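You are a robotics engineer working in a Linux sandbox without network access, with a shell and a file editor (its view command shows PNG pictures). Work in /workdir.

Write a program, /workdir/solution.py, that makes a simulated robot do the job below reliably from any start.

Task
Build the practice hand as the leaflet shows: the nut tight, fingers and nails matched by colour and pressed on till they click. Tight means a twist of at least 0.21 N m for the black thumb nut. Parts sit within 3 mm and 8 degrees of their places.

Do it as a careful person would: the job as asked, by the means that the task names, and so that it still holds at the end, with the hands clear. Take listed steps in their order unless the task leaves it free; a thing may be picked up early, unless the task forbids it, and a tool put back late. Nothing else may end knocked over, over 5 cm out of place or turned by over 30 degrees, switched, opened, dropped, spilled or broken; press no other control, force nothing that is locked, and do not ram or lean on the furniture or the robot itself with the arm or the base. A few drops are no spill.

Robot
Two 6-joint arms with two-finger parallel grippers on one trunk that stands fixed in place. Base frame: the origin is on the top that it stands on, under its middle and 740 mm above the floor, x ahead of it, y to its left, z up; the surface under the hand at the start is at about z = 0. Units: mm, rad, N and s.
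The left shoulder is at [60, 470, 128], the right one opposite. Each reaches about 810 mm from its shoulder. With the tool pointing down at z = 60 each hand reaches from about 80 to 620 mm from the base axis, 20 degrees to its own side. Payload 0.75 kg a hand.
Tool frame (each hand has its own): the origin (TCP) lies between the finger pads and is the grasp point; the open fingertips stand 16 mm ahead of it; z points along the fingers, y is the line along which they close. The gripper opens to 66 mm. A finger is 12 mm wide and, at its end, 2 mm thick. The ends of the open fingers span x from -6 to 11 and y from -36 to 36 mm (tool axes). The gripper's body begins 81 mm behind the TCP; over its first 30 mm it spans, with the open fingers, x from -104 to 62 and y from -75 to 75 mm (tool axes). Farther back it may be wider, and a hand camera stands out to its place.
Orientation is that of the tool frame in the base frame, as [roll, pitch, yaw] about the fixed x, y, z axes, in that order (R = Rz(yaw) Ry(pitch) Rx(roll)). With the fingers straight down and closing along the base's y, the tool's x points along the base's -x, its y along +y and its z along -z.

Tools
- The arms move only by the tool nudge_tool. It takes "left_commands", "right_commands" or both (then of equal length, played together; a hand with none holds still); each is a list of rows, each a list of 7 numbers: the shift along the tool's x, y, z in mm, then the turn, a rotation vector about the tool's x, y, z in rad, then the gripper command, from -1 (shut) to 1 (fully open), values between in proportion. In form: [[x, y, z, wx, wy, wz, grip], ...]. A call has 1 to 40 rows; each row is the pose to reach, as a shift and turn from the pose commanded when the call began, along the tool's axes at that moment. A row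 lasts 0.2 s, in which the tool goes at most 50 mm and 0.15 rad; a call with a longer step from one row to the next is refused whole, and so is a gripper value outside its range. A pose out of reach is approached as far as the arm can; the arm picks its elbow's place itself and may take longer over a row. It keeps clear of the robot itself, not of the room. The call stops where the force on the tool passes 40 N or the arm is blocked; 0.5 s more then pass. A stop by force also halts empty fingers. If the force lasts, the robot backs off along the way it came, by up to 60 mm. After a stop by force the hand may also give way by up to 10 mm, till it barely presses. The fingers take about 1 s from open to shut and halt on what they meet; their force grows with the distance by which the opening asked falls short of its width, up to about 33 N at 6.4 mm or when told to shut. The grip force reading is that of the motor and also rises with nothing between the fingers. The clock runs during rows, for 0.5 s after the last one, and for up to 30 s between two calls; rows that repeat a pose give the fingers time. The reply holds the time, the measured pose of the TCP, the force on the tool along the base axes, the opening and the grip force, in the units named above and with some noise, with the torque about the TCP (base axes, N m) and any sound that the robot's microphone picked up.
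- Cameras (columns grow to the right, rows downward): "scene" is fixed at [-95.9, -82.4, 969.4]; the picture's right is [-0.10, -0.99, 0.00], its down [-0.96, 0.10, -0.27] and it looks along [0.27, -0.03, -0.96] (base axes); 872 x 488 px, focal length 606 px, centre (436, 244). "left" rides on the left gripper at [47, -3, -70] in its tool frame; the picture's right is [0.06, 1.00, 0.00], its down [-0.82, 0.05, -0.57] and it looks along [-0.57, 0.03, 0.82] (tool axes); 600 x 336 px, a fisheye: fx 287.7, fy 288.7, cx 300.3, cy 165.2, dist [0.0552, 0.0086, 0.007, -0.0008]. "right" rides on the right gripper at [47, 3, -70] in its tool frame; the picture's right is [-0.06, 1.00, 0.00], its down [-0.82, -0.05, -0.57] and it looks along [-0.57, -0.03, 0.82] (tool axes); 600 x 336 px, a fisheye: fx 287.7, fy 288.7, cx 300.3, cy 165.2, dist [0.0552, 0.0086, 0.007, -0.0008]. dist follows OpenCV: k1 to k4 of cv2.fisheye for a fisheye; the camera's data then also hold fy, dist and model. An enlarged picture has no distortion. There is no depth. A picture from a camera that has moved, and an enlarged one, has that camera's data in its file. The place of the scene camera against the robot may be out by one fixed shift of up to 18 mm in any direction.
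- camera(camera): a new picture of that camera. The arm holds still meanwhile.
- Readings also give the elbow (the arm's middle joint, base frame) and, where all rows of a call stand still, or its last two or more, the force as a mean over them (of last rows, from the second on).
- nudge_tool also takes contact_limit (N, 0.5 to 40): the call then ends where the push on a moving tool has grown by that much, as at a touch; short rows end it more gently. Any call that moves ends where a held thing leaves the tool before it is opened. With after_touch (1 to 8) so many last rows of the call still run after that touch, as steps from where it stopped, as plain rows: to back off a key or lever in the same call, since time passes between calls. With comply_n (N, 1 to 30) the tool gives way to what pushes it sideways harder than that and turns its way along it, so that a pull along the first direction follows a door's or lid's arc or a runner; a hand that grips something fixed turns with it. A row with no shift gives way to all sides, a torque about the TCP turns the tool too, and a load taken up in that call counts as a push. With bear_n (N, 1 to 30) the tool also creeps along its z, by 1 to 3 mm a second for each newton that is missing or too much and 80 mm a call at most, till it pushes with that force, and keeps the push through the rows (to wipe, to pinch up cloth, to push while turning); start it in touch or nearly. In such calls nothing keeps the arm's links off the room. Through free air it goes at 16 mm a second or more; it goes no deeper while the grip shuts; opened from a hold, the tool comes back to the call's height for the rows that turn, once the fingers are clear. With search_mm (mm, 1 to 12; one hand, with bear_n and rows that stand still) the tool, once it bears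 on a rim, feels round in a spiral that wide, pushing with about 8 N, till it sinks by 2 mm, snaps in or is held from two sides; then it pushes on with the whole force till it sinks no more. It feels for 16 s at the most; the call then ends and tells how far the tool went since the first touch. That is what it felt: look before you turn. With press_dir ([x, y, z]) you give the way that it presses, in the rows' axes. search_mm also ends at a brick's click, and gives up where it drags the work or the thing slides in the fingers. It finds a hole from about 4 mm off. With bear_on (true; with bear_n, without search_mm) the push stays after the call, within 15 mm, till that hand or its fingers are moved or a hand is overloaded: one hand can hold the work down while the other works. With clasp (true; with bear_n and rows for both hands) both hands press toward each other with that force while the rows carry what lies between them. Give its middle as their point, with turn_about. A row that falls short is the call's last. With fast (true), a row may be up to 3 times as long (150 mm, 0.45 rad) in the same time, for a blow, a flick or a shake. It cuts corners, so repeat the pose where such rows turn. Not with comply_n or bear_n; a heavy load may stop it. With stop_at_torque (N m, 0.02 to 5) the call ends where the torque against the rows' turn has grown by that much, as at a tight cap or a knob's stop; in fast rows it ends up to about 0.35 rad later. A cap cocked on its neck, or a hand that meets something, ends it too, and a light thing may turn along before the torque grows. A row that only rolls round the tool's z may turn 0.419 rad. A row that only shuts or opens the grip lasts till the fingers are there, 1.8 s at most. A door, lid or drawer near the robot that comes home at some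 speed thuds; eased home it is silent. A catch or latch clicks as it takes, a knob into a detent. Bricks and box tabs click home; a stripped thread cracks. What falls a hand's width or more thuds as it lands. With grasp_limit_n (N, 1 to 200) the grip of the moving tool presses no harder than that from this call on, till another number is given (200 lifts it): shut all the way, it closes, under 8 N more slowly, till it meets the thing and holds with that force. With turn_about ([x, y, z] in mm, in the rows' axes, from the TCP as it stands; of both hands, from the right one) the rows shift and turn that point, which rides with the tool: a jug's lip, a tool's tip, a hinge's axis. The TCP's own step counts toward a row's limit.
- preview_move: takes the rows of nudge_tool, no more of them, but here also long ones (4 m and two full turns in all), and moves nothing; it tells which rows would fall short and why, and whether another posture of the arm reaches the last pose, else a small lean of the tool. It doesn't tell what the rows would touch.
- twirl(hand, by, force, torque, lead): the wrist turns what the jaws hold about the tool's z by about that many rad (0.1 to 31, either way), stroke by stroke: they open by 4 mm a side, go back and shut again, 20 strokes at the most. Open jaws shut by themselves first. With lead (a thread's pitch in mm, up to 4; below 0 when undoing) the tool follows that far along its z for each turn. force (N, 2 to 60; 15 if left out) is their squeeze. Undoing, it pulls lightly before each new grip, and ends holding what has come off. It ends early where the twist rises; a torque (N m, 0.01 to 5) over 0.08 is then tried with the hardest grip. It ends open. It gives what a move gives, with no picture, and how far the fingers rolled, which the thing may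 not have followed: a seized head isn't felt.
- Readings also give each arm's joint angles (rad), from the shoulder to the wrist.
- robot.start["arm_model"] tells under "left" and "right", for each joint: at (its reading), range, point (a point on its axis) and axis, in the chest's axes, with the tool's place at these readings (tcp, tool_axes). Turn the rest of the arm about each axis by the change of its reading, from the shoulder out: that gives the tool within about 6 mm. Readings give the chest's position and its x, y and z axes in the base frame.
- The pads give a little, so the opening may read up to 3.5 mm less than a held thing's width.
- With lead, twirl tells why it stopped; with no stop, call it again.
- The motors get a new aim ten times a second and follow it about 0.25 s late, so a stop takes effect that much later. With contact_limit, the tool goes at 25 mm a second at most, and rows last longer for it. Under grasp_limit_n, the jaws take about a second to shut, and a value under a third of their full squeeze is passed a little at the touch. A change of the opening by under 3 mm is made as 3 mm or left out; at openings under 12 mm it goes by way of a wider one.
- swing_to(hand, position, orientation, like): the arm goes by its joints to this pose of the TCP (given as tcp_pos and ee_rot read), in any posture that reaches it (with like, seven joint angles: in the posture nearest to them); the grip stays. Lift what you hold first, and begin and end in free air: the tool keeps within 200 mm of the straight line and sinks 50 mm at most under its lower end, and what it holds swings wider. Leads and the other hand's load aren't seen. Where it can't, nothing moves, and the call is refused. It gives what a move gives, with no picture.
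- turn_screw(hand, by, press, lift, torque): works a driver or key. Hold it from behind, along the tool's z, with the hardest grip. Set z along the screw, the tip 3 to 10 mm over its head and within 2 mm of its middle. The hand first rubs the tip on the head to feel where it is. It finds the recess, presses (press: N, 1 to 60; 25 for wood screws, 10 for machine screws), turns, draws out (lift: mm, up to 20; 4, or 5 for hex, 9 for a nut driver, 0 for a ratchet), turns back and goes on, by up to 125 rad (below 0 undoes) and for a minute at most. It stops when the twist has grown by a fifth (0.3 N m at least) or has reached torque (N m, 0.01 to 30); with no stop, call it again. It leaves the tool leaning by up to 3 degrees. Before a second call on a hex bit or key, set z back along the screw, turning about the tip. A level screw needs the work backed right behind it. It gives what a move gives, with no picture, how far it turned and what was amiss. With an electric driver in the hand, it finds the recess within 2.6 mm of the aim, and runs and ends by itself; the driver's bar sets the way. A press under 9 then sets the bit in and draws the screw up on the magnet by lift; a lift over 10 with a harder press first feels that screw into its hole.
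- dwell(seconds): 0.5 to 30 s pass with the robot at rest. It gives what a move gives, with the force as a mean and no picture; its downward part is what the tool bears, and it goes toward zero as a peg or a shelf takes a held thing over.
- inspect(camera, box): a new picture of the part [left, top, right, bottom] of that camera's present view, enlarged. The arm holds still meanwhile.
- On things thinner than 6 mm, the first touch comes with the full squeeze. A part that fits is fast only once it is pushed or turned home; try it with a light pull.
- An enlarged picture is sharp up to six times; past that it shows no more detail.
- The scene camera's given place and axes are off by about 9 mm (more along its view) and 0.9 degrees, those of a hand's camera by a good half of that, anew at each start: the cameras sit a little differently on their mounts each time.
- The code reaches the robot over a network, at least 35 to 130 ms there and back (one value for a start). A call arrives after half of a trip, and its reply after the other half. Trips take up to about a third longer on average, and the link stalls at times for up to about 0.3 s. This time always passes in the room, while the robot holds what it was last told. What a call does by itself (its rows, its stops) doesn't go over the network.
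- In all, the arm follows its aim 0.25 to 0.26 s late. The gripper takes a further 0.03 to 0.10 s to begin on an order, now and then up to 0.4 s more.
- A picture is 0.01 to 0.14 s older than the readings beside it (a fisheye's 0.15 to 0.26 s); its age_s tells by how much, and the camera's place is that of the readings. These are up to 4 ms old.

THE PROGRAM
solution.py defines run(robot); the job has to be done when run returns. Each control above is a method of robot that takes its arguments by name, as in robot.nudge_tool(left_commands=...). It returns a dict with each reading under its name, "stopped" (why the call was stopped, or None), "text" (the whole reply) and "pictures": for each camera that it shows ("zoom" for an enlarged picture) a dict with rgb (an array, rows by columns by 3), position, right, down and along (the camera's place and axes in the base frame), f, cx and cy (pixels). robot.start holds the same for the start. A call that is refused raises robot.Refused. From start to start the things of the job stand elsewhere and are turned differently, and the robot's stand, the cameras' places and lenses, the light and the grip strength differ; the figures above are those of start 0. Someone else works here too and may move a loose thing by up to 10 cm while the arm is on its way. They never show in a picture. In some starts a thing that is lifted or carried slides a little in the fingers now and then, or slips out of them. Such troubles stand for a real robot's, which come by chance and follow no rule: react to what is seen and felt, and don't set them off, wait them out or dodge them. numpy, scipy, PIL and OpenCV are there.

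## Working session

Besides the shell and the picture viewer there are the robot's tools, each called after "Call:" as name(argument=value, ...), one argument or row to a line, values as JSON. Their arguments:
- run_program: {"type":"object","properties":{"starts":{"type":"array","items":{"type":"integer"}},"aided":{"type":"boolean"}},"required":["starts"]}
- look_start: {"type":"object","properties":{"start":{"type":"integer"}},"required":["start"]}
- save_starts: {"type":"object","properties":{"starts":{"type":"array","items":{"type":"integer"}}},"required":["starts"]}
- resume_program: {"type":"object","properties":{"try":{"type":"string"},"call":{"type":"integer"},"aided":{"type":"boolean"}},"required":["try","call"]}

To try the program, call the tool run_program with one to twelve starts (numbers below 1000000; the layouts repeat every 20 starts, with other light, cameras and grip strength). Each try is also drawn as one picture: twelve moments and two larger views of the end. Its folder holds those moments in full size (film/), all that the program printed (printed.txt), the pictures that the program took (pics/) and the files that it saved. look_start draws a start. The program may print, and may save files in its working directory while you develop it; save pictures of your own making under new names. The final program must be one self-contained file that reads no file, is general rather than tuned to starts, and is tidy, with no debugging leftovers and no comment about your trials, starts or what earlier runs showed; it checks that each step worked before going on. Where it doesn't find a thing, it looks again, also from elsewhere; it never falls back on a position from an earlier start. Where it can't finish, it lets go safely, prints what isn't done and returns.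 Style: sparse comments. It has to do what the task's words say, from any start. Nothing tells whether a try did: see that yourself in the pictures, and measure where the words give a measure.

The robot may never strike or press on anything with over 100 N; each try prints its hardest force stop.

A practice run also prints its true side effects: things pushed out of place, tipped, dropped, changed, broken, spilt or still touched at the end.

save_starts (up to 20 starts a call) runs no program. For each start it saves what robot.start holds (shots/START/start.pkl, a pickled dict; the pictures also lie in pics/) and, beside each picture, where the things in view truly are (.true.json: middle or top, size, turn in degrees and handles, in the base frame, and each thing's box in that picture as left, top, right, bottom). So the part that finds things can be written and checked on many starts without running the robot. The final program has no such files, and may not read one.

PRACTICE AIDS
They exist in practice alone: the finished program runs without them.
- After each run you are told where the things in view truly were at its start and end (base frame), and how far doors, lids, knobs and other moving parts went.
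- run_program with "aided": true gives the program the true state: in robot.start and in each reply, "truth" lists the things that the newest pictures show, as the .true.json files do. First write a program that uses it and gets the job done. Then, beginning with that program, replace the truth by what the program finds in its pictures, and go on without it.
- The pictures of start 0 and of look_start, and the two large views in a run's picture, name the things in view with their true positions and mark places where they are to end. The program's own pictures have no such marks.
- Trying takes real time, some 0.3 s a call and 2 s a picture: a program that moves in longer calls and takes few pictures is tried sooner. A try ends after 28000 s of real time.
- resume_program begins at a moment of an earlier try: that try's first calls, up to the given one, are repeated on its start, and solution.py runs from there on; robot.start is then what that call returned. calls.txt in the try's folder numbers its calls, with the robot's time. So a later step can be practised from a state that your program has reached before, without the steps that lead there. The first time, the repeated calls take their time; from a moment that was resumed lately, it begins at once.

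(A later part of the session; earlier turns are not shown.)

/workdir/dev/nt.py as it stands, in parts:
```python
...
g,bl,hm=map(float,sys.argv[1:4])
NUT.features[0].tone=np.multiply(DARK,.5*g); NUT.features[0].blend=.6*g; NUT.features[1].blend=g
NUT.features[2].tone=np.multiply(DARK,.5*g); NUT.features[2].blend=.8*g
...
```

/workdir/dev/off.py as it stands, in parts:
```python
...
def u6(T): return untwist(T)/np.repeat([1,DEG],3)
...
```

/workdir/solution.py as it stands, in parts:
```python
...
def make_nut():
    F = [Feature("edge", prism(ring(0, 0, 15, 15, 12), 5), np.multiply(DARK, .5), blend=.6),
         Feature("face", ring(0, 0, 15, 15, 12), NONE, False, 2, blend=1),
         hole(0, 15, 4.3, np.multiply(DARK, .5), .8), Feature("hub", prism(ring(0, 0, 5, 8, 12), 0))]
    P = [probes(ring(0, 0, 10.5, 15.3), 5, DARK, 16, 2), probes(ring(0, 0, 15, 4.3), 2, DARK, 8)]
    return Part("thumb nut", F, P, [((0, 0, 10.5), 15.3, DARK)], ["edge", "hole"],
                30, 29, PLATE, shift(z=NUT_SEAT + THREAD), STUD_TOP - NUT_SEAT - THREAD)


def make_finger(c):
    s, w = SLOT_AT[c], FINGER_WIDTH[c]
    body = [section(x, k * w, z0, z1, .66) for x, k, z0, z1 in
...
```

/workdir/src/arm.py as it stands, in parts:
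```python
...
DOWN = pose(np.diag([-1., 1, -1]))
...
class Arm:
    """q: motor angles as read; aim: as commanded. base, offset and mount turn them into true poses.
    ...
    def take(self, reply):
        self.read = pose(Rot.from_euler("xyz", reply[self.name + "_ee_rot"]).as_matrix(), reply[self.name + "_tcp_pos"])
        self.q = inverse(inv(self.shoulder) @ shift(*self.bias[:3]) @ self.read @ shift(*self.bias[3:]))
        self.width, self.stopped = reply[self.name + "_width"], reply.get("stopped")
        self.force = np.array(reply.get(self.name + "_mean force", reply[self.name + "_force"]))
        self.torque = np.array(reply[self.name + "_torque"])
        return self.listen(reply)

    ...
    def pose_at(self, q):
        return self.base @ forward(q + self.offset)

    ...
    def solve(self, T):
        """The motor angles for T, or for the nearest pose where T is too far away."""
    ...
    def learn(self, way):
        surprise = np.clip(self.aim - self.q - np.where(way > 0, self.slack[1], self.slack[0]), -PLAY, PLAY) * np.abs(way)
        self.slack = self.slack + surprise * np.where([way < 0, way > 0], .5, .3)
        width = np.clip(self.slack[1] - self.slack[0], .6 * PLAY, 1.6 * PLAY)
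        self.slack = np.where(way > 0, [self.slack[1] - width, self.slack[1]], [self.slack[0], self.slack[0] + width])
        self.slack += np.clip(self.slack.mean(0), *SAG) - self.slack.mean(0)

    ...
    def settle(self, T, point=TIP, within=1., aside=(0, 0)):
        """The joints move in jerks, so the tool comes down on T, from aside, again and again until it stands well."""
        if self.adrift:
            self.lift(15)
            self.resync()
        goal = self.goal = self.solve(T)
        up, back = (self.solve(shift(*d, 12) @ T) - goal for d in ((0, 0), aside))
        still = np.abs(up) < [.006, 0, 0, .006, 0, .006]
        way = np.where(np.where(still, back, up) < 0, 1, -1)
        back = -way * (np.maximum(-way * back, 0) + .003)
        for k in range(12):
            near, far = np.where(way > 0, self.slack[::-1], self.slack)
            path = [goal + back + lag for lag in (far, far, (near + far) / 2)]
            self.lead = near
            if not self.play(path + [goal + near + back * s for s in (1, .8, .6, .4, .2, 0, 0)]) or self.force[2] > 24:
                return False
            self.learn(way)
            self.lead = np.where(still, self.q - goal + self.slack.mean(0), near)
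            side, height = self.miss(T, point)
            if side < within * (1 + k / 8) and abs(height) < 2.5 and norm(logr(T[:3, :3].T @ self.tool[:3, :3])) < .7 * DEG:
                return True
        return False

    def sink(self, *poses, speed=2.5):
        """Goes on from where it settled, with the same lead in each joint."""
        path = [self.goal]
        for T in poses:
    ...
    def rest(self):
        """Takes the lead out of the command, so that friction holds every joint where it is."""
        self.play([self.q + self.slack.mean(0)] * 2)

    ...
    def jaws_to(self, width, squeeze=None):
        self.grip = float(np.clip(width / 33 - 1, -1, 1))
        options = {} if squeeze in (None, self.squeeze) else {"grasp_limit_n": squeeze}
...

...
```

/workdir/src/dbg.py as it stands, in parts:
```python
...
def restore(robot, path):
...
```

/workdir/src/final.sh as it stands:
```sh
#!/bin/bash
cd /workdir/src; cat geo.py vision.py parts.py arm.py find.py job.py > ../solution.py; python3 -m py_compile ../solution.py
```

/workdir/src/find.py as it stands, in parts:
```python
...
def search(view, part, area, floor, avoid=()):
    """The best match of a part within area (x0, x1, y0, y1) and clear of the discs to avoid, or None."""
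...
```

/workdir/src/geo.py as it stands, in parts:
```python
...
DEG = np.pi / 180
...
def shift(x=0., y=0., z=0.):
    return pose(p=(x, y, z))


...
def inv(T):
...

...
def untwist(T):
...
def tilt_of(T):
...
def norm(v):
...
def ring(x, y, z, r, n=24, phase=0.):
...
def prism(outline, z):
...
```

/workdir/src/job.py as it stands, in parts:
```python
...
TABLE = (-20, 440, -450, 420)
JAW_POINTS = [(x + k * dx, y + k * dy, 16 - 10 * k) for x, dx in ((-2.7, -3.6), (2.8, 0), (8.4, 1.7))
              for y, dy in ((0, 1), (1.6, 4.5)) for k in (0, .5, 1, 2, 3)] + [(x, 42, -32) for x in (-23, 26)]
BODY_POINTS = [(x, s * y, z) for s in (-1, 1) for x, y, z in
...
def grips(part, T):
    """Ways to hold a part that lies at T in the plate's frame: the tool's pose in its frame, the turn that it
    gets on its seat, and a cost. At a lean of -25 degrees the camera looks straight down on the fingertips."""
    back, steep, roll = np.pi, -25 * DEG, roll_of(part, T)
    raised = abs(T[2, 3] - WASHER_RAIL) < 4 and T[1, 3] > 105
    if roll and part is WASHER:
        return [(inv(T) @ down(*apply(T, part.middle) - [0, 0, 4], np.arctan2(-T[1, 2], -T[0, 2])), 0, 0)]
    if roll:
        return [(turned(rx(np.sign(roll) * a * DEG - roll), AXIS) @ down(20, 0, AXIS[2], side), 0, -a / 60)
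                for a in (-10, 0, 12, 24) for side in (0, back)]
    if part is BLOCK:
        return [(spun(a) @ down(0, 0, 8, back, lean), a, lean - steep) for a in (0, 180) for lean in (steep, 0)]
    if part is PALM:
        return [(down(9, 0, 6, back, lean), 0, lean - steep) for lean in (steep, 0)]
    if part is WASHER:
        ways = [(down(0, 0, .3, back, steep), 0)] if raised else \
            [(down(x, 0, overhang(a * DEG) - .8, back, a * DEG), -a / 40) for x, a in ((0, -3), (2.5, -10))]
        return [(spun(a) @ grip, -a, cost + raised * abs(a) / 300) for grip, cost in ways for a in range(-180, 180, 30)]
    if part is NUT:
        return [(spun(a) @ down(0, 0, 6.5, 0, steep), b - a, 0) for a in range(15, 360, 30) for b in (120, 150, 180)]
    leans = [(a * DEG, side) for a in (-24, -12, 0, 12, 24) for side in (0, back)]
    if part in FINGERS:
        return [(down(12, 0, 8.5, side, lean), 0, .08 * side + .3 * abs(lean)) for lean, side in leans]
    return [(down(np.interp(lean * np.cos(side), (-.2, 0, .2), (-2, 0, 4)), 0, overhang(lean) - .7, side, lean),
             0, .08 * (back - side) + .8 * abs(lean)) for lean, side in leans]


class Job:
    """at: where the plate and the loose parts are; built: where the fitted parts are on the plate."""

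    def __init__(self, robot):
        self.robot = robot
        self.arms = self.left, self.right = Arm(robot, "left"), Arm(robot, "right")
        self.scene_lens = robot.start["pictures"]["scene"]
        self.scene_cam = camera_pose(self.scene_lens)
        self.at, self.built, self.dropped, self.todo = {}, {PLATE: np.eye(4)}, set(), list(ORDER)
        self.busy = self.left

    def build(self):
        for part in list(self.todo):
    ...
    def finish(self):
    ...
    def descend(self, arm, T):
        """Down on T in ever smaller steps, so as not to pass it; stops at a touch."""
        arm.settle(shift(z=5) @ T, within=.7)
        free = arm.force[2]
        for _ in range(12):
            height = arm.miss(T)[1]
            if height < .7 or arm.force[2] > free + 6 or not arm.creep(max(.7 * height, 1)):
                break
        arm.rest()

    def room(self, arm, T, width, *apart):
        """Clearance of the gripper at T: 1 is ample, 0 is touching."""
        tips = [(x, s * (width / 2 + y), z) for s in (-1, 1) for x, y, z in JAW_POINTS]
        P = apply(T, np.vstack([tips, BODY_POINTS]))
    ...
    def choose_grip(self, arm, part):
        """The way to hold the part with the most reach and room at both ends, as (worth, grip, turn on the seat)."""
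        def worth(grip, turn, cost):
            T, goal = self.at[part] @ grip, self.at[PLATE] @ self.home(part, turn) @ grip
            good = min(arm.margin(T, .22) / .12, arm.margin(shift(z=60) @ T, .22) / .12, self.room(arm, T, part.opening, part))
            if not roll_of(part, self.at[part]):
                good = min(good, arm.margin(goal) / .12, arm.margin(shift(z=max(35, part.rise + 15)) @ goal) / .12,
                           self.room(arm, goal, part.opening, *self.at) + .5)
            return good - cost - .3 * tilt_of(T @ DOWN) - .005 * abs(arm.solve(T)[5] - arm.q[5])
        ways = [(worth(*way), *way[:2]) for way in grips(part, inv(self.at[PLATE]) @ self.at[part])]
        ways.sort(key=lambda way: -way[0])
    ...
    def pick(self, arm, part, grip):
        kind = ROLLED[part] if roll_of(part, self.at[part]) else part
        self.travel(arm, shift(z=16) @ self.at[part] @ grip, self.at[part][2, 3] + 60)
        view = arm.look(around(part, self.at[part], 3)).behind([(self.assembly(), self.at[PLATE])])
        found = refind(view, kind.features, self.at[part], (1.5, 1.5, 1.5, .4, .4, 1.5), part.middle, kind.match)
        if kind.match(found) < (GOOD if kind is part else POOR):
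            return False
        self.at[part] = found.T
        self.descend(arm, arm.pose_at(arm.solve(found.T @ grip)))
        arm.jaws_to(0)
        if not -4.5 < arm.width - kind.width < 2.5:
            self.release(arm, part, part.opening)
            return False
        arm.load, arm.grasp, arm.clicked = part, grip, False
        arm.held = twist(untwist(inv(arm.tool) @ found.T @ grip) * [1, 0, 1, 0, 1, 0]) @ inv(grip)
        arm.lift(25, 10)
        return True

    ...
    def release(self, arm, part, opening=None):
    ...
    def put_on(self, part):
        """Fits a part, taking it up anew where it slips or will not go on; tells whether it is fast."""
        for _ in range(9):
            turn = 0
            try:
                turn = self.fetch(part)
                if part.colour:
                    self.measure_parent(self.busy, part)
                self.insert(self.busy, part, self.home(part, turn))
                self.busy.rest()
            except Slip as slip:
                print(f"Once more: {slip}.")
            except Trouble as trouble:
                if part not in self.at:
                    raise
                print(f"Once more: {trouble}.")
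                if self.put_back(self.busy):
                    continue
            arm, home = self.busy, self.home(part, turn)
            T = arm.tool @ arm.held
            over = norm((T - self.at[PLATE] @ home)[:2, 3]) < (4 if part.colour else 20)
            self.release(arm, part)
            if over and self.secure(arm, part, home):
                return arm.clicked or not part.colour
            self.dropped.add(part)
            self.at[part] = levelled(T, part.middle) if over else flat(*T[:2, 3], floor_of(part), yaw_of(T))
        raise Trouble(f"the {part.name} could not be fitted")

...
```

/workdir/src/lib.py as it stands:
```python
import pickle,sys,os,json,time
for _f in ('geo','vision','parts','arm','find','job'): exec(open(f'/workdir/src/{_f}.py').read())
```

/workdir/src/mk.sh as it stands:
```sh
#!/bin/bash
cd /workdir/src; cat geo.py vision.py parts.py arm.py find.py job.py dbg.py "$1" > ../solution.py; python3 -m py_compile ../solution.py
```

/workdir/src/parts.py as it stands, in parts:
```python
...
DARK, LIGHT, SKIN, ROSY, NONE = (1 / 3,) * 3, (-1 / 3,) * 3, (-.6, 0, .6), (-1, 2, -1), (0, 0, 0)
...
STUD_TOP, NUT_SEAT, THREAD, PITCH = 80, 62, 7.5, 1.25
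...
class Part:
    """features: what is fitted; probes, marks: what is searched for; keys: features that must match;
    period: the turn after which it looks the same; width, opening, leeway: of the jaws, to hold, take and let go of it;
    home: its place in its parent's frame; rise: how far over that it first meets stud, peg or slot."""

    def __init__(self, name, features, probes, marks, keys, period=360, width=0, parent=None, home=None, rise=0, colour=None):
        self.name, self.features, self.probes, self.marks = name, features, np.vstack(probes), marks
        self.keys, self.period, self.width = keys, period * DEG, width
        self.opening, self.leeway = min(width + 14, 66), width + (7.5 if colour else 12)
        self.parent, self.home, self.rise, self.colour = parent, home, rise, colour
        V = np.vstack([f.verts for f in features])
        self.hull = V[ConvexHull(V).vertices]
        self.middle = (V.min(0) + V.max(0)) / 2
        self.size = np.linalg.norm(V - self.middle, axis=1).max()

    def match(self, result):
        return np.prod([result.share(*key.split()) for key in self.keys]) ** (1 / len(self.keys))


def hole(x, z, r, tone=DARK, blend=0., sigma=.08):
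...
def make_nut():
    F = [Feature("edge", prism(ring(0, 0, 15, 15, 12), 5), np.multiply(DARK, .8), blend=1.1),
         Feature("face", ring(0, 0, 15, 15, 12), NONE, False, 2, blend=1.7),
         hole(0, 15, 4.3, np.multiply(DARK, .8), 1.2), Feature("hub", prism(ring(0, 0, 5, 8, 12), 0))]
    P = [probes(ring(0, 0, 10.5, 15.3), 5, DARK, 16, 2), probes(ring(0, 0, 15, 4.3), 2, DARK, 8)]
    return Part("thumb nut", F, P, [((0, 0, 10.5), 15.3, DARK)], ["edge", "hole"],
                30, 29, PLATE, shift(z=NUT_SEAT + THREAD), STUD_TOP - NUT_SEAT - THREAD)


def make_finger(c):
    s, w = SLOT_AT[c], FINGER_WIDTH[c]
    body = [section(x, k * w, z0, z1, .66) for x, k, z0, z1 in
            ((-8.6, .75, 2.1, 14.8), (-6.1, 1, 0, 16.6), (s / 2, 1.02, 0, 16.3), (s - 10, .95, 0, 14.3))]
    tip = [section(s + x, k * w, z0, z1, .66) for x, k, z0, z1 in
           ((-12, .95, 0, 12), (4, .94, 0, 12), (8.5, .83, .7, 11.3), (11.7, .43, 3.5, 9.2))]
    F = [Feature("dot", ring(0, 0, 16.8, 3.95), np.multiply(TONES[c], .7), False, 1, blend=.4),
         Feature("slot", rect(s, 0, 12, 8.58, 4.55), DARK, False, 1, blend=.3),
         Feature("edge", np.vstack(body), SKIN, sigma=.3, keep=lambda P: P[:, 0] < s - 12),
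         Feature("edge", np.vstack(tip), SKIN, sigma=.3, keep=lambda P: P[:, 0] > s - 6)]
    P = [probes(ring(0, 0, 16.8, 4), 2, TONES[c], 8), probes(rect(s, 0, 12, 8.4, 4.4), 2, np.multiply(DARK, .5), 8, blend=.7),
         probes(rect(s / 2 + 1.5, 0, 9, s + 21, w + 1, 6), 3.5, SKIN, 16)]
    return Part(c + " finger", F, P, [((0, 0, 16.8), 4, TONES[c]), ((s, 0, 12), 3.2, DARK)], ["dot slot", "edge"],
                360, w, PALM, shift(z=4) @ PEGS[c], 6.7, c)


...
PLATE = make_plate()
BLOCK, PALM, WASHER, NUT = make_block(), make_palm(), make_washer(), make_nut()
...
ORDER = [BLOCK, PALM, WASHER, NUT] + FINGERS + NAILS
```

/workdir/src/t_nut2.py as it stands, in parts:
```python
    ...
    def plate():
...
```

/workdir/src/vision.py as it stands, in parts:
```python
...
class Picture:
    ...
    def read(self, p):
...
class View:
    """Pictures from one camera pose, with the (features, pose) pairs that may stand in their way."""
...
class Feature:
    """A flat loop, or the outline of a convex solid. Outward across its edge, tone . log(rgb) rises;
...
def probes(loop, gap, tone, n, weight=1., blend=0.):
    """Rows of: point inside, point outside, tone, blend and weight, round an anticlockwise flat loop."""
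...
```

```bash
cd /workdir/src; python3 - <<'E'
s=open('parts.py').read()
old=s[s.index('    F = [Feature("edge", prism(ring(0, 0, 15, 15, 12), 5)'):s.index('def make_finger(c)')]
new='''    F = [Feature("edge", prism(ring(0, 0, 15, 15, 12), 5), np.multiply(DARK, .5), blend=.6),
         Feature("face", ring(0, 0, 15, 15, 12), NONE, False, 2, blend=1),
         hole(0, 15, 4.3, np.multiply(DARK, .5), .8), Feature("hub", prism(ring(0, 0, 5, 8, 12), 0))]
    P = [probes(ring(0, 0, 10.5, 15.3), 5, DARK, 16, 2), probes(ring(0, 0, 15, 4.3), 2, DARK, 8),
         probes(ring(0, 0, 15, 14.8), 1.2, NONE, 12, 1.5, blend=2)]
    return Part("thumb nut", F, P, [((0, 0, 10.5), 15.3, DARK), ((0, 0, 15), 4.3, DARK)], ["edge", "hole"],
                30, 29, PLATE, shift(z=NUT_SEAT + THREAD), STUD_TOP - NUT_SEAT - THREAD, glare=.12)


'''
s=s.replace(old,new)
s=s.replace('''    home: its place in its parent's frame; rise: how far over that it first meets stud, peg or slot."""

    def __init__(self, name, features, probes, marks, keys, period=360, width=0, parent=None, home=None, rise=0, colour=None):
        self.name, self.features, self.probes, self.marks = name, features, np.vstack(probes), marks
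        self.keys, self.period, self.width = keys, period * DEG, width
''','''    home: its place in its parent's frame; rise: how far over that it first meets stud, peg or slot;
    glare: the share of its edges that its gloss may hide."""

    def __init__(self, name, features, probes, marks, keys, period=360, width=0, parent=None, home=None, rise=0,
                 colour=None, glare=0.):
        self.name, self.features, self.probes, self.marks = name, features, np.vstack(probes), marks
        self.keys, self.glare, self.period, self.width = keys, glare, period * DEG, width
''')
s=s.replace('''for key in self.keys]) ** (1 / len(self.keys))''','''for key in self.keys]) ** (1 / len(self.keys)) / (1 - self.glare)''')
open('parts.py','w').write(s)
E
cd ../runs; sed -i 's/^NUT.features\[/#&/' ../dev/nt.py; python3 ../dev/nt.py 1 0 0 > /tmp/a.txt 2>&1 &
cat > ../dev/ns.py <<'E'
exec(open('/workdir/dev/off.py').read())
import os
out=[]
for run in sorted(glob.glob('05[78]_*')+glob.glob('06[02]_*')):
    if not os.path.exists(f'{run}/st_thumb_nut.pkl'): continue
    L=pickle.load(open(f'{run}/log.pkl','rb')); S=pickle.load(open(f'{run}/st_pink_block.pkl','rb'))
    F={}; key=lambda p:(p['f'],p['cx'],p['cy'],tuple(p['position']))
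    for f in sorted(glob.glob(f'{run}/pics/*.png'))[:60]:
        if not f.split('/')[-1].startswith('000'): F.setdefault(key(json.load(open(f[:-3]+'json'))),f)
    idx=[i for i,(n,k,r) in enumerate(L[:S['n']+1]) if n=='inspect' and k['camera']=='scene'][-4:]
    ps=[dict(L[i][2]['pictures']['zoom']) for i in idx]
    for p in ps: p['rgb']=cv2.imread(F[key(p)])[:,:,::-1]
    v=View([Picture(p) for p in ps],S['scene_cam'])
    r=search(v,NUT,TABLE,8)
    out.append((r and float(round(NUT.match(r),2)), r and 'thumb nut' in S['at'] and int(norm((r.T-S['at']['thumb nut'])[:2,3])),run[9:]))
print(sorted(out,key=lambda t:t[0] or 0))
E
python3 ../dev/ns.py > /tmp/b.txt 2>&1; wait; cat /tmp/a.txt /tmp/b.txt
```

```text
['1', '0', '0'] true [(0.68, '20', 0.73), (0.69, '36', 0.73), (0.69, '23', 0.67), (0.69, '23', 0.67), (0.7, '36', 0.73), (0.71, '33', 0.83), (0.71, '33', 0.83), (0.72, '20', 0.73), (0.72, '39', 0.76), (0.74, '55', 0.72), (0.74, '62', 0.73), (0.75, '39', 0.73), (0.75, '55', 0.71), (0.76, '34', 0.7), (0.76, '69', 0.71), (0.76, '60', 0.7), (0.76, '60', 0.7), (0.77, '69', 0.7), (0.77, '42', 0.79), (0.77, '62', 0.72), (0.78, '52', 0.71), (0.78, '52', 0.71)] median 0.845 
false [(0.57, 0.56, 45, '060_start47', 51), (0.53, 0.51, 34, '060_start48', 138), (0.5, 0.56, 38, '062_start58', 187), (0.49, 0.59, 40, '057_start37', 77)]
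[(0.83, 1, '79'), (0.86, 0, '35'), (0.92, 0, '56'), (0.92, 0, '40'), (0.92, 0, '42'), (0.92, 0, '50'), (0.92, 0, '57'), (0.93, 0, '22'), (0.93, 0, '62'), (0.95, 0, '36'), (0.95, 0, '37'), (0.95, 0, '21'), (0.95, 0, '63'), (0.96, 0, '25'), (0.96, 0, '55'), (0.97, 0, '32'), (0.97, 0, '43'), (0.98, 0, '20'), (0.98, 0, '23'), (0.99, 0, '34'), (0.99, 0, '38'), (1.0, 0, '30'), (1.0, 0, '59'), (1.0, 0, '46'), (1.02, 0, '39'), (1.02, False, '45'), (1.02, 0, '61'), (1.03, 0, '44'), (1.03, 0, '54'), (1.04, 0, '27'), (1.05, 0, '26'), (1.05, 0, '49'), (1.05, 0, '52'), (1.07, 0, '48'), (1.07, 0, '60'), (1.07, 0, '67'), (1.11, 0, '31'), (1.11, 0, '47'), (1.12, False, '24'), (1.12, False, '51'), (1.14, 0, '33'), (1.14, 2, '69'), (1.14, 0, '58')]
```

```bash
cd /workdir/runs; awk '/^== washer/{p=1} p' 062_start68/notes.txt | cut -c1-190 | sed -n 60,175p
```

```text
  settle True 3 [0.86 0.44] [ 0.05 -0.04 -0.04] [[-1, -32, -11, -4, -3, -1], [5, -1, 5, 5, 6, 6]]
    sink [143.65 159.64  13.07] [ 1.4 -3.1  5.8] 34.4
    sink [143.33 160.67  11.29] [ 1.7 -3.   4.6] 34.4
  descend [ 2.19 -0.38]
  ov49 washer 0.86 d [ 0.32 -0.08 -0.32  0.1   0.03 -0.39] edge 31/39 hole 25/26
picked washer left width 19.6 tip in part [-3.98  2.19  2.55] tilt 10.2 camera x -0.86
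STOP 270 nudge_tool stopped in row 40 (left hand): the held thing left the tool; the commanded pose is now the measured one
EXC insert Slip('the washer slipped out') call 270 tips [array([310.42, -46.01, 107.58]), array([ 309.21, -423.05,  234.97])]
  ov50 asm 0.70 d [-0.52 -0.15  0.17  0.27 -0.02 -0.  ] edge 153/273 post 86/86 top 22/40 stud 19/31 pin 8/25 hole 40/40 peg 97/101 tab 53/89
  ov51 washer 0.15 d [-0.07  0.02 -0.32 -0.06 -0.08 -0.  ] edge 0/60 hole 11/12
offset washer False clicked False
  ov52 asm 0.79 d [0.36 0.02 0.19 0.02 0.02 0.05] edge 162/233 post 76/76 top 19/36 stud 31/31 pin 8/25 hole 44/45 peg 111/114 tab 67/94
  ov53 washer 0.15 d [-0.01  0.02 -0.29 -0.05 -0.1   0.09] edge 0/60 hole 11/11
offset washer False clicked False
  grip left -0.05 [-0.   -3.04 17.79] 10 -90
  # 282 preview_move right hand would fall short: row 9, 10, 11, 12, 13 (row 9: the arm would meet the other arm; short by 34.0 mm and 0.087 rad; no clear posture reaches the last pose from 
  grip right 0.91 [-3.15 -1.82 17.72] 3 -30
  grip right 0.91 [-3.15 -1.82 17.72] 3 -30
  ov54 search washer floor 105 None
  ov55 search washer floor 16 (array([315.35,   1.56,  17.03]), -0.5, 0.0, 0, 0.95, False)
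  grip right -0.41 [-0.    3.63 17.72] 3 90
  ov56 washer 0.77 d [-0.64  0.11  1.39 -0.11 -0.   -0.01] edge 49/60 hole 17/26
  settle False 12 [ 2.84 -3.86] [-0.32  0.21 -0.11] [[-4, -24, -24, 2, 10, -4], [-1, 5, -16, 7, 18, 2]]
    sink [312.67  -0.33  19.54] [4.  5.8 7.5] 35.6
  descend [3.   0.23]
  ov57 washer 0.94 d [ 0.01 -0.27  1.19  0.25 -0.18  0.13] edge 34/38 hole 26/26
picked washer right width 19.6 tip in part [-0.01 -2.45  1.12] tilt 3.6 camera x -0.0
  settle True 1 [ 0.85 -0.49] [-0.36  0.24 -0.  ] [[-4, -25, -23, 2, 6, 0], [0, 4, -14, 6, 15, 5]]
  ov58 washer 0.83 d [ 0.1   0.86 -0.9  -2.42  0.48 -0.  ] edge 37/38 hole 16/26
  ov59 asm 0.56 d [ 0.65  1.13 -2.16 -0.16  0.46 -0.07] edge 150/228 post 51/51 top 9/20 pin 23/25 hole 9/38 peg 5/66 tab 19/48
  settle True 1 [ 0.91 -0.05] [-0.04  0.09  0.24] [[-4, -26, -23, 1, 5, 1], [-1, 3, -12, 6, 14, 7]]
  ov60 washer 0.78 d [ 0.02  0.01  0.03 -0.53  0.08 -0.11] edge 38/38 hole 12/26
  ov61 asm 0.52 d [-1.01 -0.27  1.05  0.05 -0.45  0.01] edge 137/227 post 51/51 top 12/23 stud 6/15 pin 4/25 hole 19/39 peg 7/56 tab 9/31
  ov62 asm 0.52 d [-1.01 -0.28  1.07  0.05 -0.44  0.01] edge 137/227 post 51/51 top 12/23 stud 5/15 pin 3/25 hole 19/39 peg 8/56 tab 9/31
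STOP 320 nudge_tool stopped in row 8 (right hand): the held thing left the tool; the commanded pose is now the measured one
EXC insert Slip('the washer slipped out') call 320 tips [array([307.55, 420.36, 233.22]), array([307.86, -55.31,  84.04])]
  ov63 asm 0.51 d [-0.18 -0.2  -0.08  0.1   0.13 -0.03] edge 149/270 post 72/72 top 22/35 stud 10/31 pin 4/25 hole 8/28 peg 21/88 tab 34/73
  ov64 asm 0.51 d [-0.23 -0.26 -0.1   0.14  0.12 -0.04] edge 146/270 post 72/72 top 22/35 stud 11/31 pin 4/25 hole 9/28 peg 21/88 tab 34/74
  ov65 washer 0.17 d [ 0.22 -0.37 -0.66  0.14  0.07 -0.08] edge 0/53 hole 11/12
offset washer False clicked False
  ov66 asm 0.53 d [ 1.15  0.01 -0.39 -0.03  0.26  0.05] edge 160/283 post 74/74 top 24/37 stud 1/31 pin 25/25 hole 3/28 peg 19/86 tab 38/89
  ov67 asm 0.51 d [-0.19 -0.34 -0.04  0.13 -0.1  -0.07] edge 152/284 post 72/72 top 25/38 stud 6/31 pin 7/25 hole 12/28 peg 23/88 tab 35/88
  ov68 washer 0.14 d [ 0.63  0.29 -0.64 -1.39 -0.28  0.01] edge 4/59 hole 5/7
offset washer False clicked False
  # 331 preview_move left hand would fall short: row 8, 9, 10, 11, 12, 13 (row 8: the arm would meet the other arm; short by 25.0 mm and 0.175 rad; no clear posture reaches the last pose fro
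  grip left -0.01 [ 2.63  1.52 17.79] 10 150
  grip right 0.91 [-0.    3.63 17.72] 3 90
  grip right 0.91 [-0.    3.63 17.72] 3 90
  ov69 search washer floor 82 None
  ov70 search washer floor 16 (array([346.68, -17.51,  12.15]), -4.6, 35.8, -4, 0.67, False)
  ov71 search washer floor 8 (array([346.68, -17.44,  11.81]), -2.8, 35.7, -3, 0.67, False)
  ov72 search washer floor 0 (array([346.14, -17.91,  13.41]), -7.4, 30.2, -3, 0.88, False)
  grip right -1.25 [-2.63 -1.52 17.79] 10 -30
  ov73 washer 0.98 d [-0.83 -0.76  1.21 -0.04  0.09 -0.01] edge 58/60 hole 26/26
  settle True 5 [0.85 0.56] [-0.02 -0.03  0.23] [[-1, -35, -19, -1, 2, -1], [2, -13, -7, 4, 13, 5]]
    sink [350.33 -16.95  18.82] [1.3 2.1 3.5] 37.0
    sink [349.99 -17.68  15.02] [12.7 14.8  9.1] 36.8
  descend [1.5  1.95]
pick False washer 36.0 roll 0.0 tool tilt 21.13310841613108
  grip left -2.41 [-3.63  0.   17.72] 3 0
  grip right -1.21 [-2.63 -1.52 17.79] 10 -30
  grip right -1.21 [-2.63 -1.52 17.79] 10 -30
  ov74 search washer floor 14 (array([345.82, -18.89,  14.86]), -8.5, 26.5, -6, 0.98, False)
  grip right -0.88 [-2.63 -1.52 17.79] 10 -30
  ov75 washer 0.88 d [ 0.14  0.27  0.25  0.02  0.09 -0.21] edge 56/60 hole 20/26
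  settle True 3 [0.32 1.94] [ 0.07 -0.13 -0.12] [[-2, -40, -17, 0, -1, 0], [2, -7, -3, 5, 11, 6]]
    sink [348.61 -17.93  17.92] [3.6 4.8 4.2] 36.0
    sink [348.6  -17.79  15.52] [6.2 6.  7.4] 35.8
  descend [0.26 0.34]
pick False washer 35.6 roll 0.0 tool tilt 17.954042587459096
  grip left -2.39 [-3.15 -1.82 17.72] 3 -30
  grip right -0.89 [-2.63 -1.52 17.79] 10 -30
  grip right -0.89 [-2.63 -1.52 17.79] 10 -30
  ov76 search washer floor 14 (array([349.7 , -28.72,   9.32]), -4.7, 0.0, 0, 0.84, False)
  ov77 search washer floor 8 (array([349.7 , -28.72,   9.32]), -4.7, 0.0, 0, 0.85, False)
  ov78 search washer floor 0 (array([349.27, -28.82,   9.13]), -4.8, 5.9, 2, 0.79, False)
  ov79 search washer floor 30 (array([349.69, -28.72,   9.31]), -4.7, 0.0, 0, 0.85, False)
  ov80 search washer floor 42 None
  ov81 search washer floor 54 None
  ov82 search washer floor 62 None
  grip right 0.55 [-3.63  0.   17.72] 3 0
  ov83 washer 0.77 d [-0.22  1.07 -1.38  0.02 -0.21 -0.35] edge 55/60 hole 11/26
  settle False 12 [ 7.39 -0.32] [-0.33 -0.59  0.09] [[8, -26, -11, 12, 3, 8], [16, 16, 6, 16, 13, 20]]
    sink [357.34 -32.62  10.51] [12.1  6.8 15.2] 35.6
    sink [357.44 -32.72  10.21] [10.   3.7 16.4] 35.6
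    sink [357.64 -32.88   9.61] [ 9.8  5.1 18.6] 35.6
    sink [357.64 -32.88   9.61] [ 6.6 -0.2 19.2] 35.6
    sink [357.66 -32.74   9.61] [13.1  9.6 21.9] 35.4
    sink [357.66 -32.74   9.61] [10.1  4.3 21.3] 35.4
    sink [357.66 -32.74   9.51] [12.8  7.6 22.1] 35.4
  descend [9.63 0.88]
STOP 395 nudge_tool stopped in row 4 (right hand): the held thing left the tool; the commanded pose is now the measured one
EXC fetch Slip('the washer slipped out') call 395 tips [array([307.55, 420.36, 233.22]), array([351.62, -35.62,  17.71])]
  # 398 preview_move left hand would fall short: row 9, 10, 11, 12, 13 (row 9: the arm would meet the other arm; short by 27.0 mm and 0.052 rad; no clear posture reaches the last pose from h
  grip left -0.52 [ 1.52  2.63 17.79] 10 120
  grip right 0.05 [-3.15 -1.82 17.72] 3 -30
  grip right 0.05 [-3.15 -1.82 17.72] 3 -30
  ov84 search washer floor 16 (array([345.88, -34.12,   9.  ]), -8.4, 0.0, 0, 0.99, False)
  grip right -0.44 [-3.04  0.   17.79] 10 0
  ov85 washer 0.84 d [-0.05  0.67 -0.29  0.   -0.01 -0.02] edge 40/47 hole 21/26
  settle False 1 [ 7.43 14.41] [ 0.93 -1.44  0.39] [[8, -26, -10, 12, -2, 5], [16, 18, 9, 16, 10, 18]]
    sink [360.16 -31.39  24.25] [12.7  3.4 29.8] 37.2
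    sink [362.61 -30.85  21.47] [14.3  4.4 33.4] 36.8
  descend [14.77 11.24]
pick False washer 36.0 roll 0.0 tool tilt 11.003418791833932
  # 416 preview_move left hand would fall short: row 8, 9, 10, 11, 12, 13 (row 8: the arm would meet the other arm; short by 73.0 mm and 0.419 rad; no clear posture reaches the last pose fro
  grip left -0.44 [-3.04  0.   17.79] 10 0
  grip right -0.43 [-3.04  0.   17.79] 10 0
  grip left -0.44 [-3.04  0.   17.79] 10 0
  ov86 search washer floor 8 (array([344.78, -34.75,   9.61]), -3.9, 0.0, 0, 0.9, False)
  grip left -0.3 [-3.04  0.   17.79] 10 0
  ov87 washer 0.77 d [-0.14  0.01  0.    0.02 -0.07 -0.08] edge 37/44 hole 17/26
  settle False 12 [9.99 3.62] [-0.58 -0.23  1.37] [[-12, -28, -6, -14, 8, 12], [-4, 20, 13, -10, 16, 16]]
    sink [359.74 -25.68  12.11] [ 16.2 -19.   21.3] 37.2
    sink [359.75 -25.83  12.13] [ 14.7 -17.8  22.7] 37.4
    sink [359.75 -25.83  12.13] [ 3.8  0.9 18.8] 37.4
```

```bash
cd /workdir/runs; python3 - <<'E'
import glob,re,numpy as np,collections
n=collections.Counter(); bad=[]; D=[]
for f in sorted(glob.glob('05[78]_*/notes.txt')+glob.glob('06[02]_*/notes.txt')):
    part=''
    for l in open(f):
        if l.startswith('=='): part=l.split()[1]
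        m=re.match(r'\s+settle (\w+) (\d+) \[\s*([-\d.]+)\s+([-\d.]+)\s*\]',l)
        if m:
            n[m[1],int(m[2])]+=1
            if m[1]=='False': bad.append((f[:3]+'_'+f[9:-10],part,int(m[2]),float(m[3]),float(m[4])))
        m=re.match(r'\s+descend \[\s*([-\d.]+)\s+([-\d.]+)\s*\]',l)
        if m: D.append((float(m[1]),float(m[2]),f[:3]+'_'+f[9:-10],part))
print(sorted(n.items()))
for b in bad: print(*b,end=' | ')
print(); print(len(D)); print(sorted(D)[::-1][:40]); print(sorted(D,key=lambda d:-d[1])[:25])
E
```

```text
[(('False', 1), 2), (('False', 2), 1), (('False', 8), 1), (('False', 11), 1), (('False', 12), 4), (('True', 1), 1270), (('True', 2), 842), (('True', 3), 565), (('True', 4), 283), (('True', 5), 151), (('True', 6), 95), (('True', 7), 39), (('True', 8), 21), (('True', 9), 13), (('True', 10), 3), (('True', 11), 1)]
057_39 yellow_nail 1 3.51 6.83 | 057_39 orange_nail 2 1.57 6.75 | 062_57 palm 12 0.74 4.47 | 062_68 washer 12 2.84 -3.86 | 062_68 washer 12 7.39 -0.32 | 062_68 washer 1 7.43 14.41 | 062_68 washer 12 9.99 3.62 | 062_68 washer 11 3.18 4.95 | 062_68 washer 8 6.65 3.79 | 
800
[(16.4, 0.57, '062_68', 'washer'), (14.77, 11.24, '062_68', 'washer'), (9.63, 0.88, '062_68', 'washer'), (8.1, 2.5, '062_68', 'washer'), (5.07, 14.46, '062_68', 'washer'), (4.63, 11.98, '057_39', 'yellow_nail'), (3.49, -0.43, '060_42', 'thumb_nut'), (3.0, 0.23, '062_68', 'washer'), (2.92, 12.32, '057_39', 'orange_nail'), (2.73, 0.11, '060_51', 'washer'), (2.68, -1.84, '060_40', 'straighten'), (2.54, -0.25, '062_67', 'blue_finger'), (2.38, 0.31, '060_40', 'yellow_nail'), (2.31, -0.05, '057_35', 'pink_block'), (2.3, 1.04, '058_31', 'pink_block'), (2.3, -0.36, '062_61', 'blue_nail'), (2.28, 3.06, '057_36', 'yellow_finger'), (2.27, -0.06, '060_40', 'palm'), (2.24, 2.49, '057_20',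 'pink_block'), (2.19, -0.38, '062_68', 'washer'), (2.15, 0.19, '058_32', 'orange_nail'), (2.09, -0.06, '062_54', 'orange_finger'), (2.09, -0.28, '062_58', 'blue_nail'), (2.08, -0.14, '060_40', 'green_finger'), (2.07, 0.19, '058_23', 'pink_finger'), (2.06, -0.58, '062_55', 'yellow_nail'), (2.03, -0.99, '062_58', 'straighten'), (2.01, 0.08, '058_32', 'yellow_finger'), (2.01, -0.59, '060_43', 'pink_nail'), (2.0, 0.71, '057_39', 'yellow_nail'), (2.0, -1.67, '062_55', 'straighten'), (1.99, -0.09, '062_61', 'palm'), (1.98, 0.26, '057_35', 'orange_nail'), (1.98, -0.09, '060_40', 'blue_nail'), (1.94, 0.54, '060_51', 'straighten'), (1.93, -0.5, '062_61', 'pink_block'), (1.89, -0.04, '057_24', 'blue_finger'), (1.89, -0.4, '058_26', 'orange_finger'), (1.88, -0.17, '062_52', 'washer'), (1.87, -0.23, '062_62', 'yellow_finger')]
[(5.07, 14.46, '062_68', 'washer'), (2.92, 12.32, '057_39', 'orange_nail'), (4.63, 11.98, '057_39', 'yellow_nail'), (14.77, 11.24, '062_68', 'washer'), (1.28, 5.08, '062_58', 'thumb_nut'), (0.78, 5.05, '060_45', 'green_finger'), (2.28, 3.06, '057_36', 'yellow_finger'), (0.6, 2.73, '060_45', 'orange_finger'), (1.24, 2.58, '060_45', 'pink_finger'), (8.1, 2.5, '062_68', 'washer'), (2.24, 2.49, '057_20', 'pink_block'), (0.68, 2.42, '060_45', 'green_finger'), (1.5, 1.95, '062_68', 'washer'), (0.45, 1.75, '057_25', 'green_nail'), (0.86, 1.5, '062_68', 'washer'), (0.31, 1.36, '058_27', 'blue_finger'), (0.75, 1.27, '060_79', 'straighten'), (0.57, 1.15, '057_39', 'orange_nail'), (1.19, 1.14, '062_58', 'palm'), (1.25, 1.09, '058_23', 'green_finger'), (2.3, 1.04, '058_31', 'pink_block'), (0.69, 1.04, '062_54', 'palm'), (0.22, 1.02, '060_46', 'yellow_nail'), (0.2, 0.99, '057_39', 'pink_nail'), (0.67, 0.98, '057_37', 'pink_nail')]
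```

```bash
cd /workdir/src; python3 - <<'E'
s=open('arm.py').read()
s=s.replace('''        """The joints move in jerks, so the tool comes down on T, from aside, again and again until it stands well."""
''','''        """The joints move in jerks, so the tool comes down on T, from aside, again and again until it stands well.
        It gives up where something is in the way."""
''')
s=s.replace('''        back = -way * (np.maximum(-way * back, 0) + .003)
''','''        back, slack = -way * (np.maximum(-way * back, 0) + .003), self.slack
''')
s=s.replace('''or self.force[2] > 24:
                return False
            self.learn(way)''','''or self.force[2] > 24:
                break
            self.learn(way)''')
s=s.replace('''< .7 * DEG:
                return True
        return False
''','''< .7 * DEG:
                return True
            if k > 2 and max(side, abs(height)) > 4.5:
                break
        self.slack = slack
        return False
''')
open('arm.py','w').write(s)
s=open('job.py').read()
s=s.replace('''for k in (0, .5, 1, 2, 3)] + [(x, 42, -32) for x in (-23, 26)]''','''for k in (0, .5, 1, 2, 3, 4)]
JAW_POINTS += [(x, y, z) for x in (-23, 26) for y, z in ((10, -32), (25, -32), (42, -32), (10, -50))]''')
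s=s.replace('''for x, a in ((0, -3), (2.5, -10))]''','''for x, a in ((0, -3), (2.5, -10), (4, -20))]''')
s=s.replace('''    """at: where the plate and the loose parts are; built: where the fitted parts are on the plate."""''','''    """at: where the plate and the loose parts are; built: where the fitted parts are on the plate;
    failed: the tool's poses at which it got no hold of the part in hand."""''')
s=s.replace('''        self.busy = self.left

''','''        self.busy, self.failed = self.left, []

''')
s=s.replace('''        """Down on T in ever smaller steps, so as not to pass it; stops at a touch."""
        arm.settle(shift(z=5) @ T, within=.7)
        free = arm.force[2]
        for _ in range(12):
''','''        """Down on T in ever smaller steps, so as not to pass it, until a touch; tells whether the way was clear."""
        clear = arm.settle(shift(z=5) @ T, within=.7)
        free = arm.force[2]
        for _ in range(12 * clear):
''')
s=s.replace('''                break
        arm.rest()

    def room(''','''                break
        arm.rest()
        return clear

    def room(''')
s=s.replace('''            return good - cost - .3 * tilt_of(T @ DOWN) - .005 * abs(arm.solve(T)[5] - arm.q[5])
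''','''            tries = sum(norm(untwist(inv(U) @ T) / np.repeat([25, .7], 3)) < 1 for U in self.failed)
            return good - cost - .4 * min(tries, 3) - .3 * tilt_of(T @ DOWN) - .005 * abs(arm.solve(T)[5] - arm.q[5])
''')
s=s.replace('''        self.descend(arm, arm.pose_at(arm.solve(found.T @ grip)))
        arm.jaws_to(0)
        if not -4.5 < arm.width - kind.width < 2.5:
            self.release(arm, part, part.opening)
''','''        if self.descend(arm, arm.pose_at(arm.solve(found.T @ grip))):
            arm.jaws_to(0)
        if not -4.5 < arm.width - kind.width < 2.5:
            self.failed.append(found.T @ grip)
            self.release(arm, part, part.opening)
''')
s=s.replace('''        for _ in range(9):
            turn = 0
''','''        self.failed = []
        for _ in range(9):
            turn = 0
''')
open('job.py','w').write(s)
E
diff job.py job_v10.py; diff arm.py arm_v10.py; sed -n '318,332p' ../runs/062_start68/calls.txt | cut -c1-150
```

```text
11,12c11
<               for y, dy in ((0, 1), (1.6, 4.5)) for k in (0, .5, 1, 2, 3, 4)]
< JAW_POINTS += [(x, y, z) for x in (-23, 26) for y, z in ((10, -32), (25, -32), (42, -32), (10, -50))]
---
>               for y, dy in ((0, 1), (1.6, 4.5)) for k in (0, .5, 1, 2, 3)] + [(x, 42, -32) for x in (-23, 26)]
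44c43
<             [(down(x, 0, overhang(a * DEG) - .8, back, a * DEG), -a / 40) for x, a in ((0, -3), (2.5, -10), (4, -20))]
---
>             [(down(x, 0, overhang(a * DEG) - .8, back, a * DEG), -a / 40) for x, a in ((0, -3), (2.5, -10))]
56,57c55
<     """at: where the plate and the loose parts are; built: where the fitted parts are on the plate;
<     failed: the tool's poses at which it got no hold of the part in hand."""
---
>     """at: where the plate and the loose parts are; built: where the fitted parts are on the plate."""
65c63
<         self.busy, self.failed = self.left, []
---
>         self.busy = self.left
281,282c279,280
<         """Down on T in ever smaller steps, so as not to pass it, until a touch; tells whether the way was clear."""
<         clear = arm.settle(shift(z=5) @ T, within=.7)
---
>         """Down on T in ever smaller steps, so as not to pass it; stops at a touch."""
>         arm.settle(shift(z=5) @ T, within=.7)
284c282
<         for _ in range(12 * clear):
---
>         for _ in range(12):
289d286
<         return clear
318,319c315
<             tries = sum(norm(untwist(inv(U) @ T) / np.repeat([25, .7], 3)) < 1 for U in self.failed)
<             return good - cost - .4 * min(tries, 3) - .3 * tilt_of(T @ DOWN) - .005 * abs(arm.solve(T)[5] - arm.q[5])
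---
>             return good - cost - .3 * tilt_of(T @ DOWN) - .005 * abs(arm.solve(T)[5] - arm.q[5])
360,361c356,357
<         if self.descend(arm, arm.pose_at(arm.solve(found.T @ grip))):
<             arm.jaws_to(0)
---
>         self.descend(arm, arm.pose_at(arm.solve(found.T @ grip)))
>         arm.jaws_to(0)
363d358
<             self.failed.append(found.T @ grip)
422d416
<         self.failed = []
197,198c197
<         """The joints move in jerks, so the tool comes down on T, from aside, again and again until it stands well.
<         It gives up where something is in the way."""
---
>         """The joints move in jerks, so the tool comes down on T, from aside, again and again until it stands well."""
206c205
<         back, slack = -way * (np.maximum(-way * back, 0) + .003), self.slack
---
>         back = -way * (np.maximum(-way * back, 0) + .003)
212c211
<                 break
---
>                 return False
218,220d216
<             if k > 2 and max(side, abs(height)) > 4.5:
<                 break
<         self.slack = slack
318 597.5 s inspect
319 597.6 s inspect
320 602.3 s nudge_tool
321 603.9 s nudge_tool
322 605.2 s nudge_tool
323 605.7 s inspect
324 605.8 s inspect
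325 605.9 s inspect
326 609.3 s nudge_tool
327 609.7 s inspect
328 609.8 s inspect
329 609.9 s inspect
330 613.3 s nudge_tool
331 613.4 s preview_move
332 613.5 s preview_move
```

```bash
cd /workdir/runs; cat ../src/lib.py; cat > ../dev/gc.py.txt <<'E'
exec(open('/workdir/dev/off.py').read())
OLD=[(x + k * dx, y + k * dy, 16 - 10 * k) for x, dx in ((-2.7, -3.6), (2.8, 0), (8.4, 1.7))
              for y, dy in ((0, 1), (1.6, 4.5)) for k in (0, .5, 1, 2, 3)] + [(x, 42, -32) for x in (-23, 26)]
NEW=JAW_POINTS
def load(path):
    st=pickle.load(open(path,'rb')); job=Job.__new__(Job); job.failed=[]
    job.arms=job.left,job.right=[Arm.__new__(Arm) for _ in range(2)]
    for a,n in zip(job.arms,('left','right')): vars(a).update(st['arms'][n]); a.fits=lambda T:True
    job.at={BY[k]:v for k,v in st['at'].items()}; job.built={BY[k]:v for k,v in st['built'].items()}
    return job
n=0
for run in sys.argv[1:]:
    for p in ORDER:
        try: job=load(f'{run}/st_{p.name.replace(" ","_")}.pkl')
        except FileNotFoundError: continue
        if p not in job.at: continue
        res=[]
        for JAW_POINTS in (OLD,NEW):
            usual = job.right if p.colour else job.left
            w=[job.choose_grip(a,p) for a in job.arms]; k=int(np.argmax([x[0]+.5*(a is usual) for x,a in zip(w,job.arms)]))
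            res.append((k,round(float(w[k][0]),2),u6(w[k][1]).round(0).tolist(),w[k][2]))
        n+=1
        if res[0]!=res[1]: print(run,p.name,*res)
print(n)
E
mv ../dev/gc.py.txt ../dev/gcmp.py; time python3 ../dev/gcmp.py 062_start5[2457] 062_start6[01] | cut -c1-220
```

```text
import pickle,sys,os,json,time
for _f in ('geo','vision','parts','arm','find','job'): exec(open(f'/workdir/src/{_f}.py').read())
84
real	0m6.125s
user	0m6.221s
sys	0m0.052s
```

```bash
cd /workdir/src; for f in geo vision parts arm find job dbg; do cp $f.py ${f}_v11.py; done; cat > t_68.py <<'E'
def test(robot):
    job = restore(robot, '/workdir/runs/062_start68/st_washer.pkl')
    for a in job.arms:
        a.take(robot.start); a.aim = a.q + a.slack.mean(0); a.adrift = True; a.grip = a.width / 33 - 1; a.squeeze = 15
    job.dropped.add(WASHER); job.at[WASHER] = job.at[PLATE] @ shift(z=77)
    print(job.put_on(WASHER), u6(job.built[WASHER]))
    job.todo.remove(WASHER)
    print(job.put_on(NUT), u6(job.built[NUT]))
    job.finish()
E
./mk.sh t_68.py
```

```text
(no output)
```

Call:
resume_program(
  try="062_start68",
  call=330,
)

```text
start 68: the program ran to its end; ended at 775 s after 97 calls; force stops 0; side effects: none; picture: runs/063_start68/film.png
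truly, at the start (base frame, mm): black trainer plate middle [240.0, -56.0, 44.0], turned -91.0 degrees; pink wrist block middle [35.0, 208.0, 10.0], turned 123.0 degrees; practice palm middle [296.0, 199.0, 19.0], turned 63.0 degrees; wrist washer middle [244.0, 79.0, 17.0], turned -91.0 degrees; black thumb nut middle [136.0, 82.0, 16.0], turned 139.0 degrees; practice thumb middle [292.0, -214.0, 16.0], turned 57.0 degrees; index finger middle [136.0, -220.0, 16.0], turned 23.0 degrees; middle finger middle [344.0, -228.0, 16.0], turned 7.0 degrees; ring finger middle [187.0, -222.0, 16.0], turned -9.0 degrees; little finger middle [239.0, -214.0, 16.0], turned -25.0 degrees; blue false nail middle [187.0, -317.0, 22.0], turned 57.0 degrees; green false nail middle [341.0, -319.0, 22.0], turned 23.0 degrees; yellow false nail middle [238.0, -317.0, 22.0], turned 7.0 degrees; orange false nail middle [291.0, -317.0, 22.0], turned -9.0 degrees; pink false nail middle [135.0, -316.0, 22.0], turned -25.0 degrees; teal face towel middle [375.0, 419.0, 22.0], its own corners [[468.0, 491.0, 5.0], [379.0, 390.0, 3.0], [439.0, 387.0, 14.0], [277.0, 532.0, 3.0]], 24% lying open
truly, at the end (base frame, mm): black trainer plate middle [240.0, -56.0, 44.0], turned -91.0 degrees; pink wrist block middle [306.0, -57.0, 28.0], turned 89.0 degrees; practice palm middle [272.0, -50.0, 49.0], turned -89.0 degrees; wrist washer middle [324.0, -57.0, 61.0], turned -68.0 degrees; black thumb nut middle [324.0, -57.0, 77.0], turned 44.0 degrees; practice thumb middle [292.0, -214.0, 16.0], turned 57.0 degrees; index finger middle [136.0, -220.0, 16.0], turned 23.0 degrees; middle finger middle [344.0, -228.0, 16.0], turned 7.0 degrees; ring finger middle [187.0, -222.0, 16.0], turned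 -9.0 degrees; little finger middle [240.0, -214.0, 16.0], turned -25.0 degrees; blue false nail middle [187.0, -318.0, 22.0], turned 57.0 degrees; green false nail middle [341.0, -319.0, 22.0], turned 23.0 degrees; yellow false nail middle [238.0, -317.0, 22.0], turned 7.0 degrees; orange false nail middle [291.0, -317.0, 22.0], turned -9.0 degrees; pink false nail middle [135.0, -316.0, 22.0], turned -25.0 degrees; teal face towel middle [375.0, 419.0, 22.0], its own corners [[468.0, 491.0, 5.0], [379.0, 390.0, 3.0], [439.0, 387.0, 14.0], [277.0, 532.0, 3.0]], 24% lying open
True [ 0.3  -0.16 60.    0.    0.    0.09]
True [  0.16  -0.09  69.5    0.     0.   -74.73]
```

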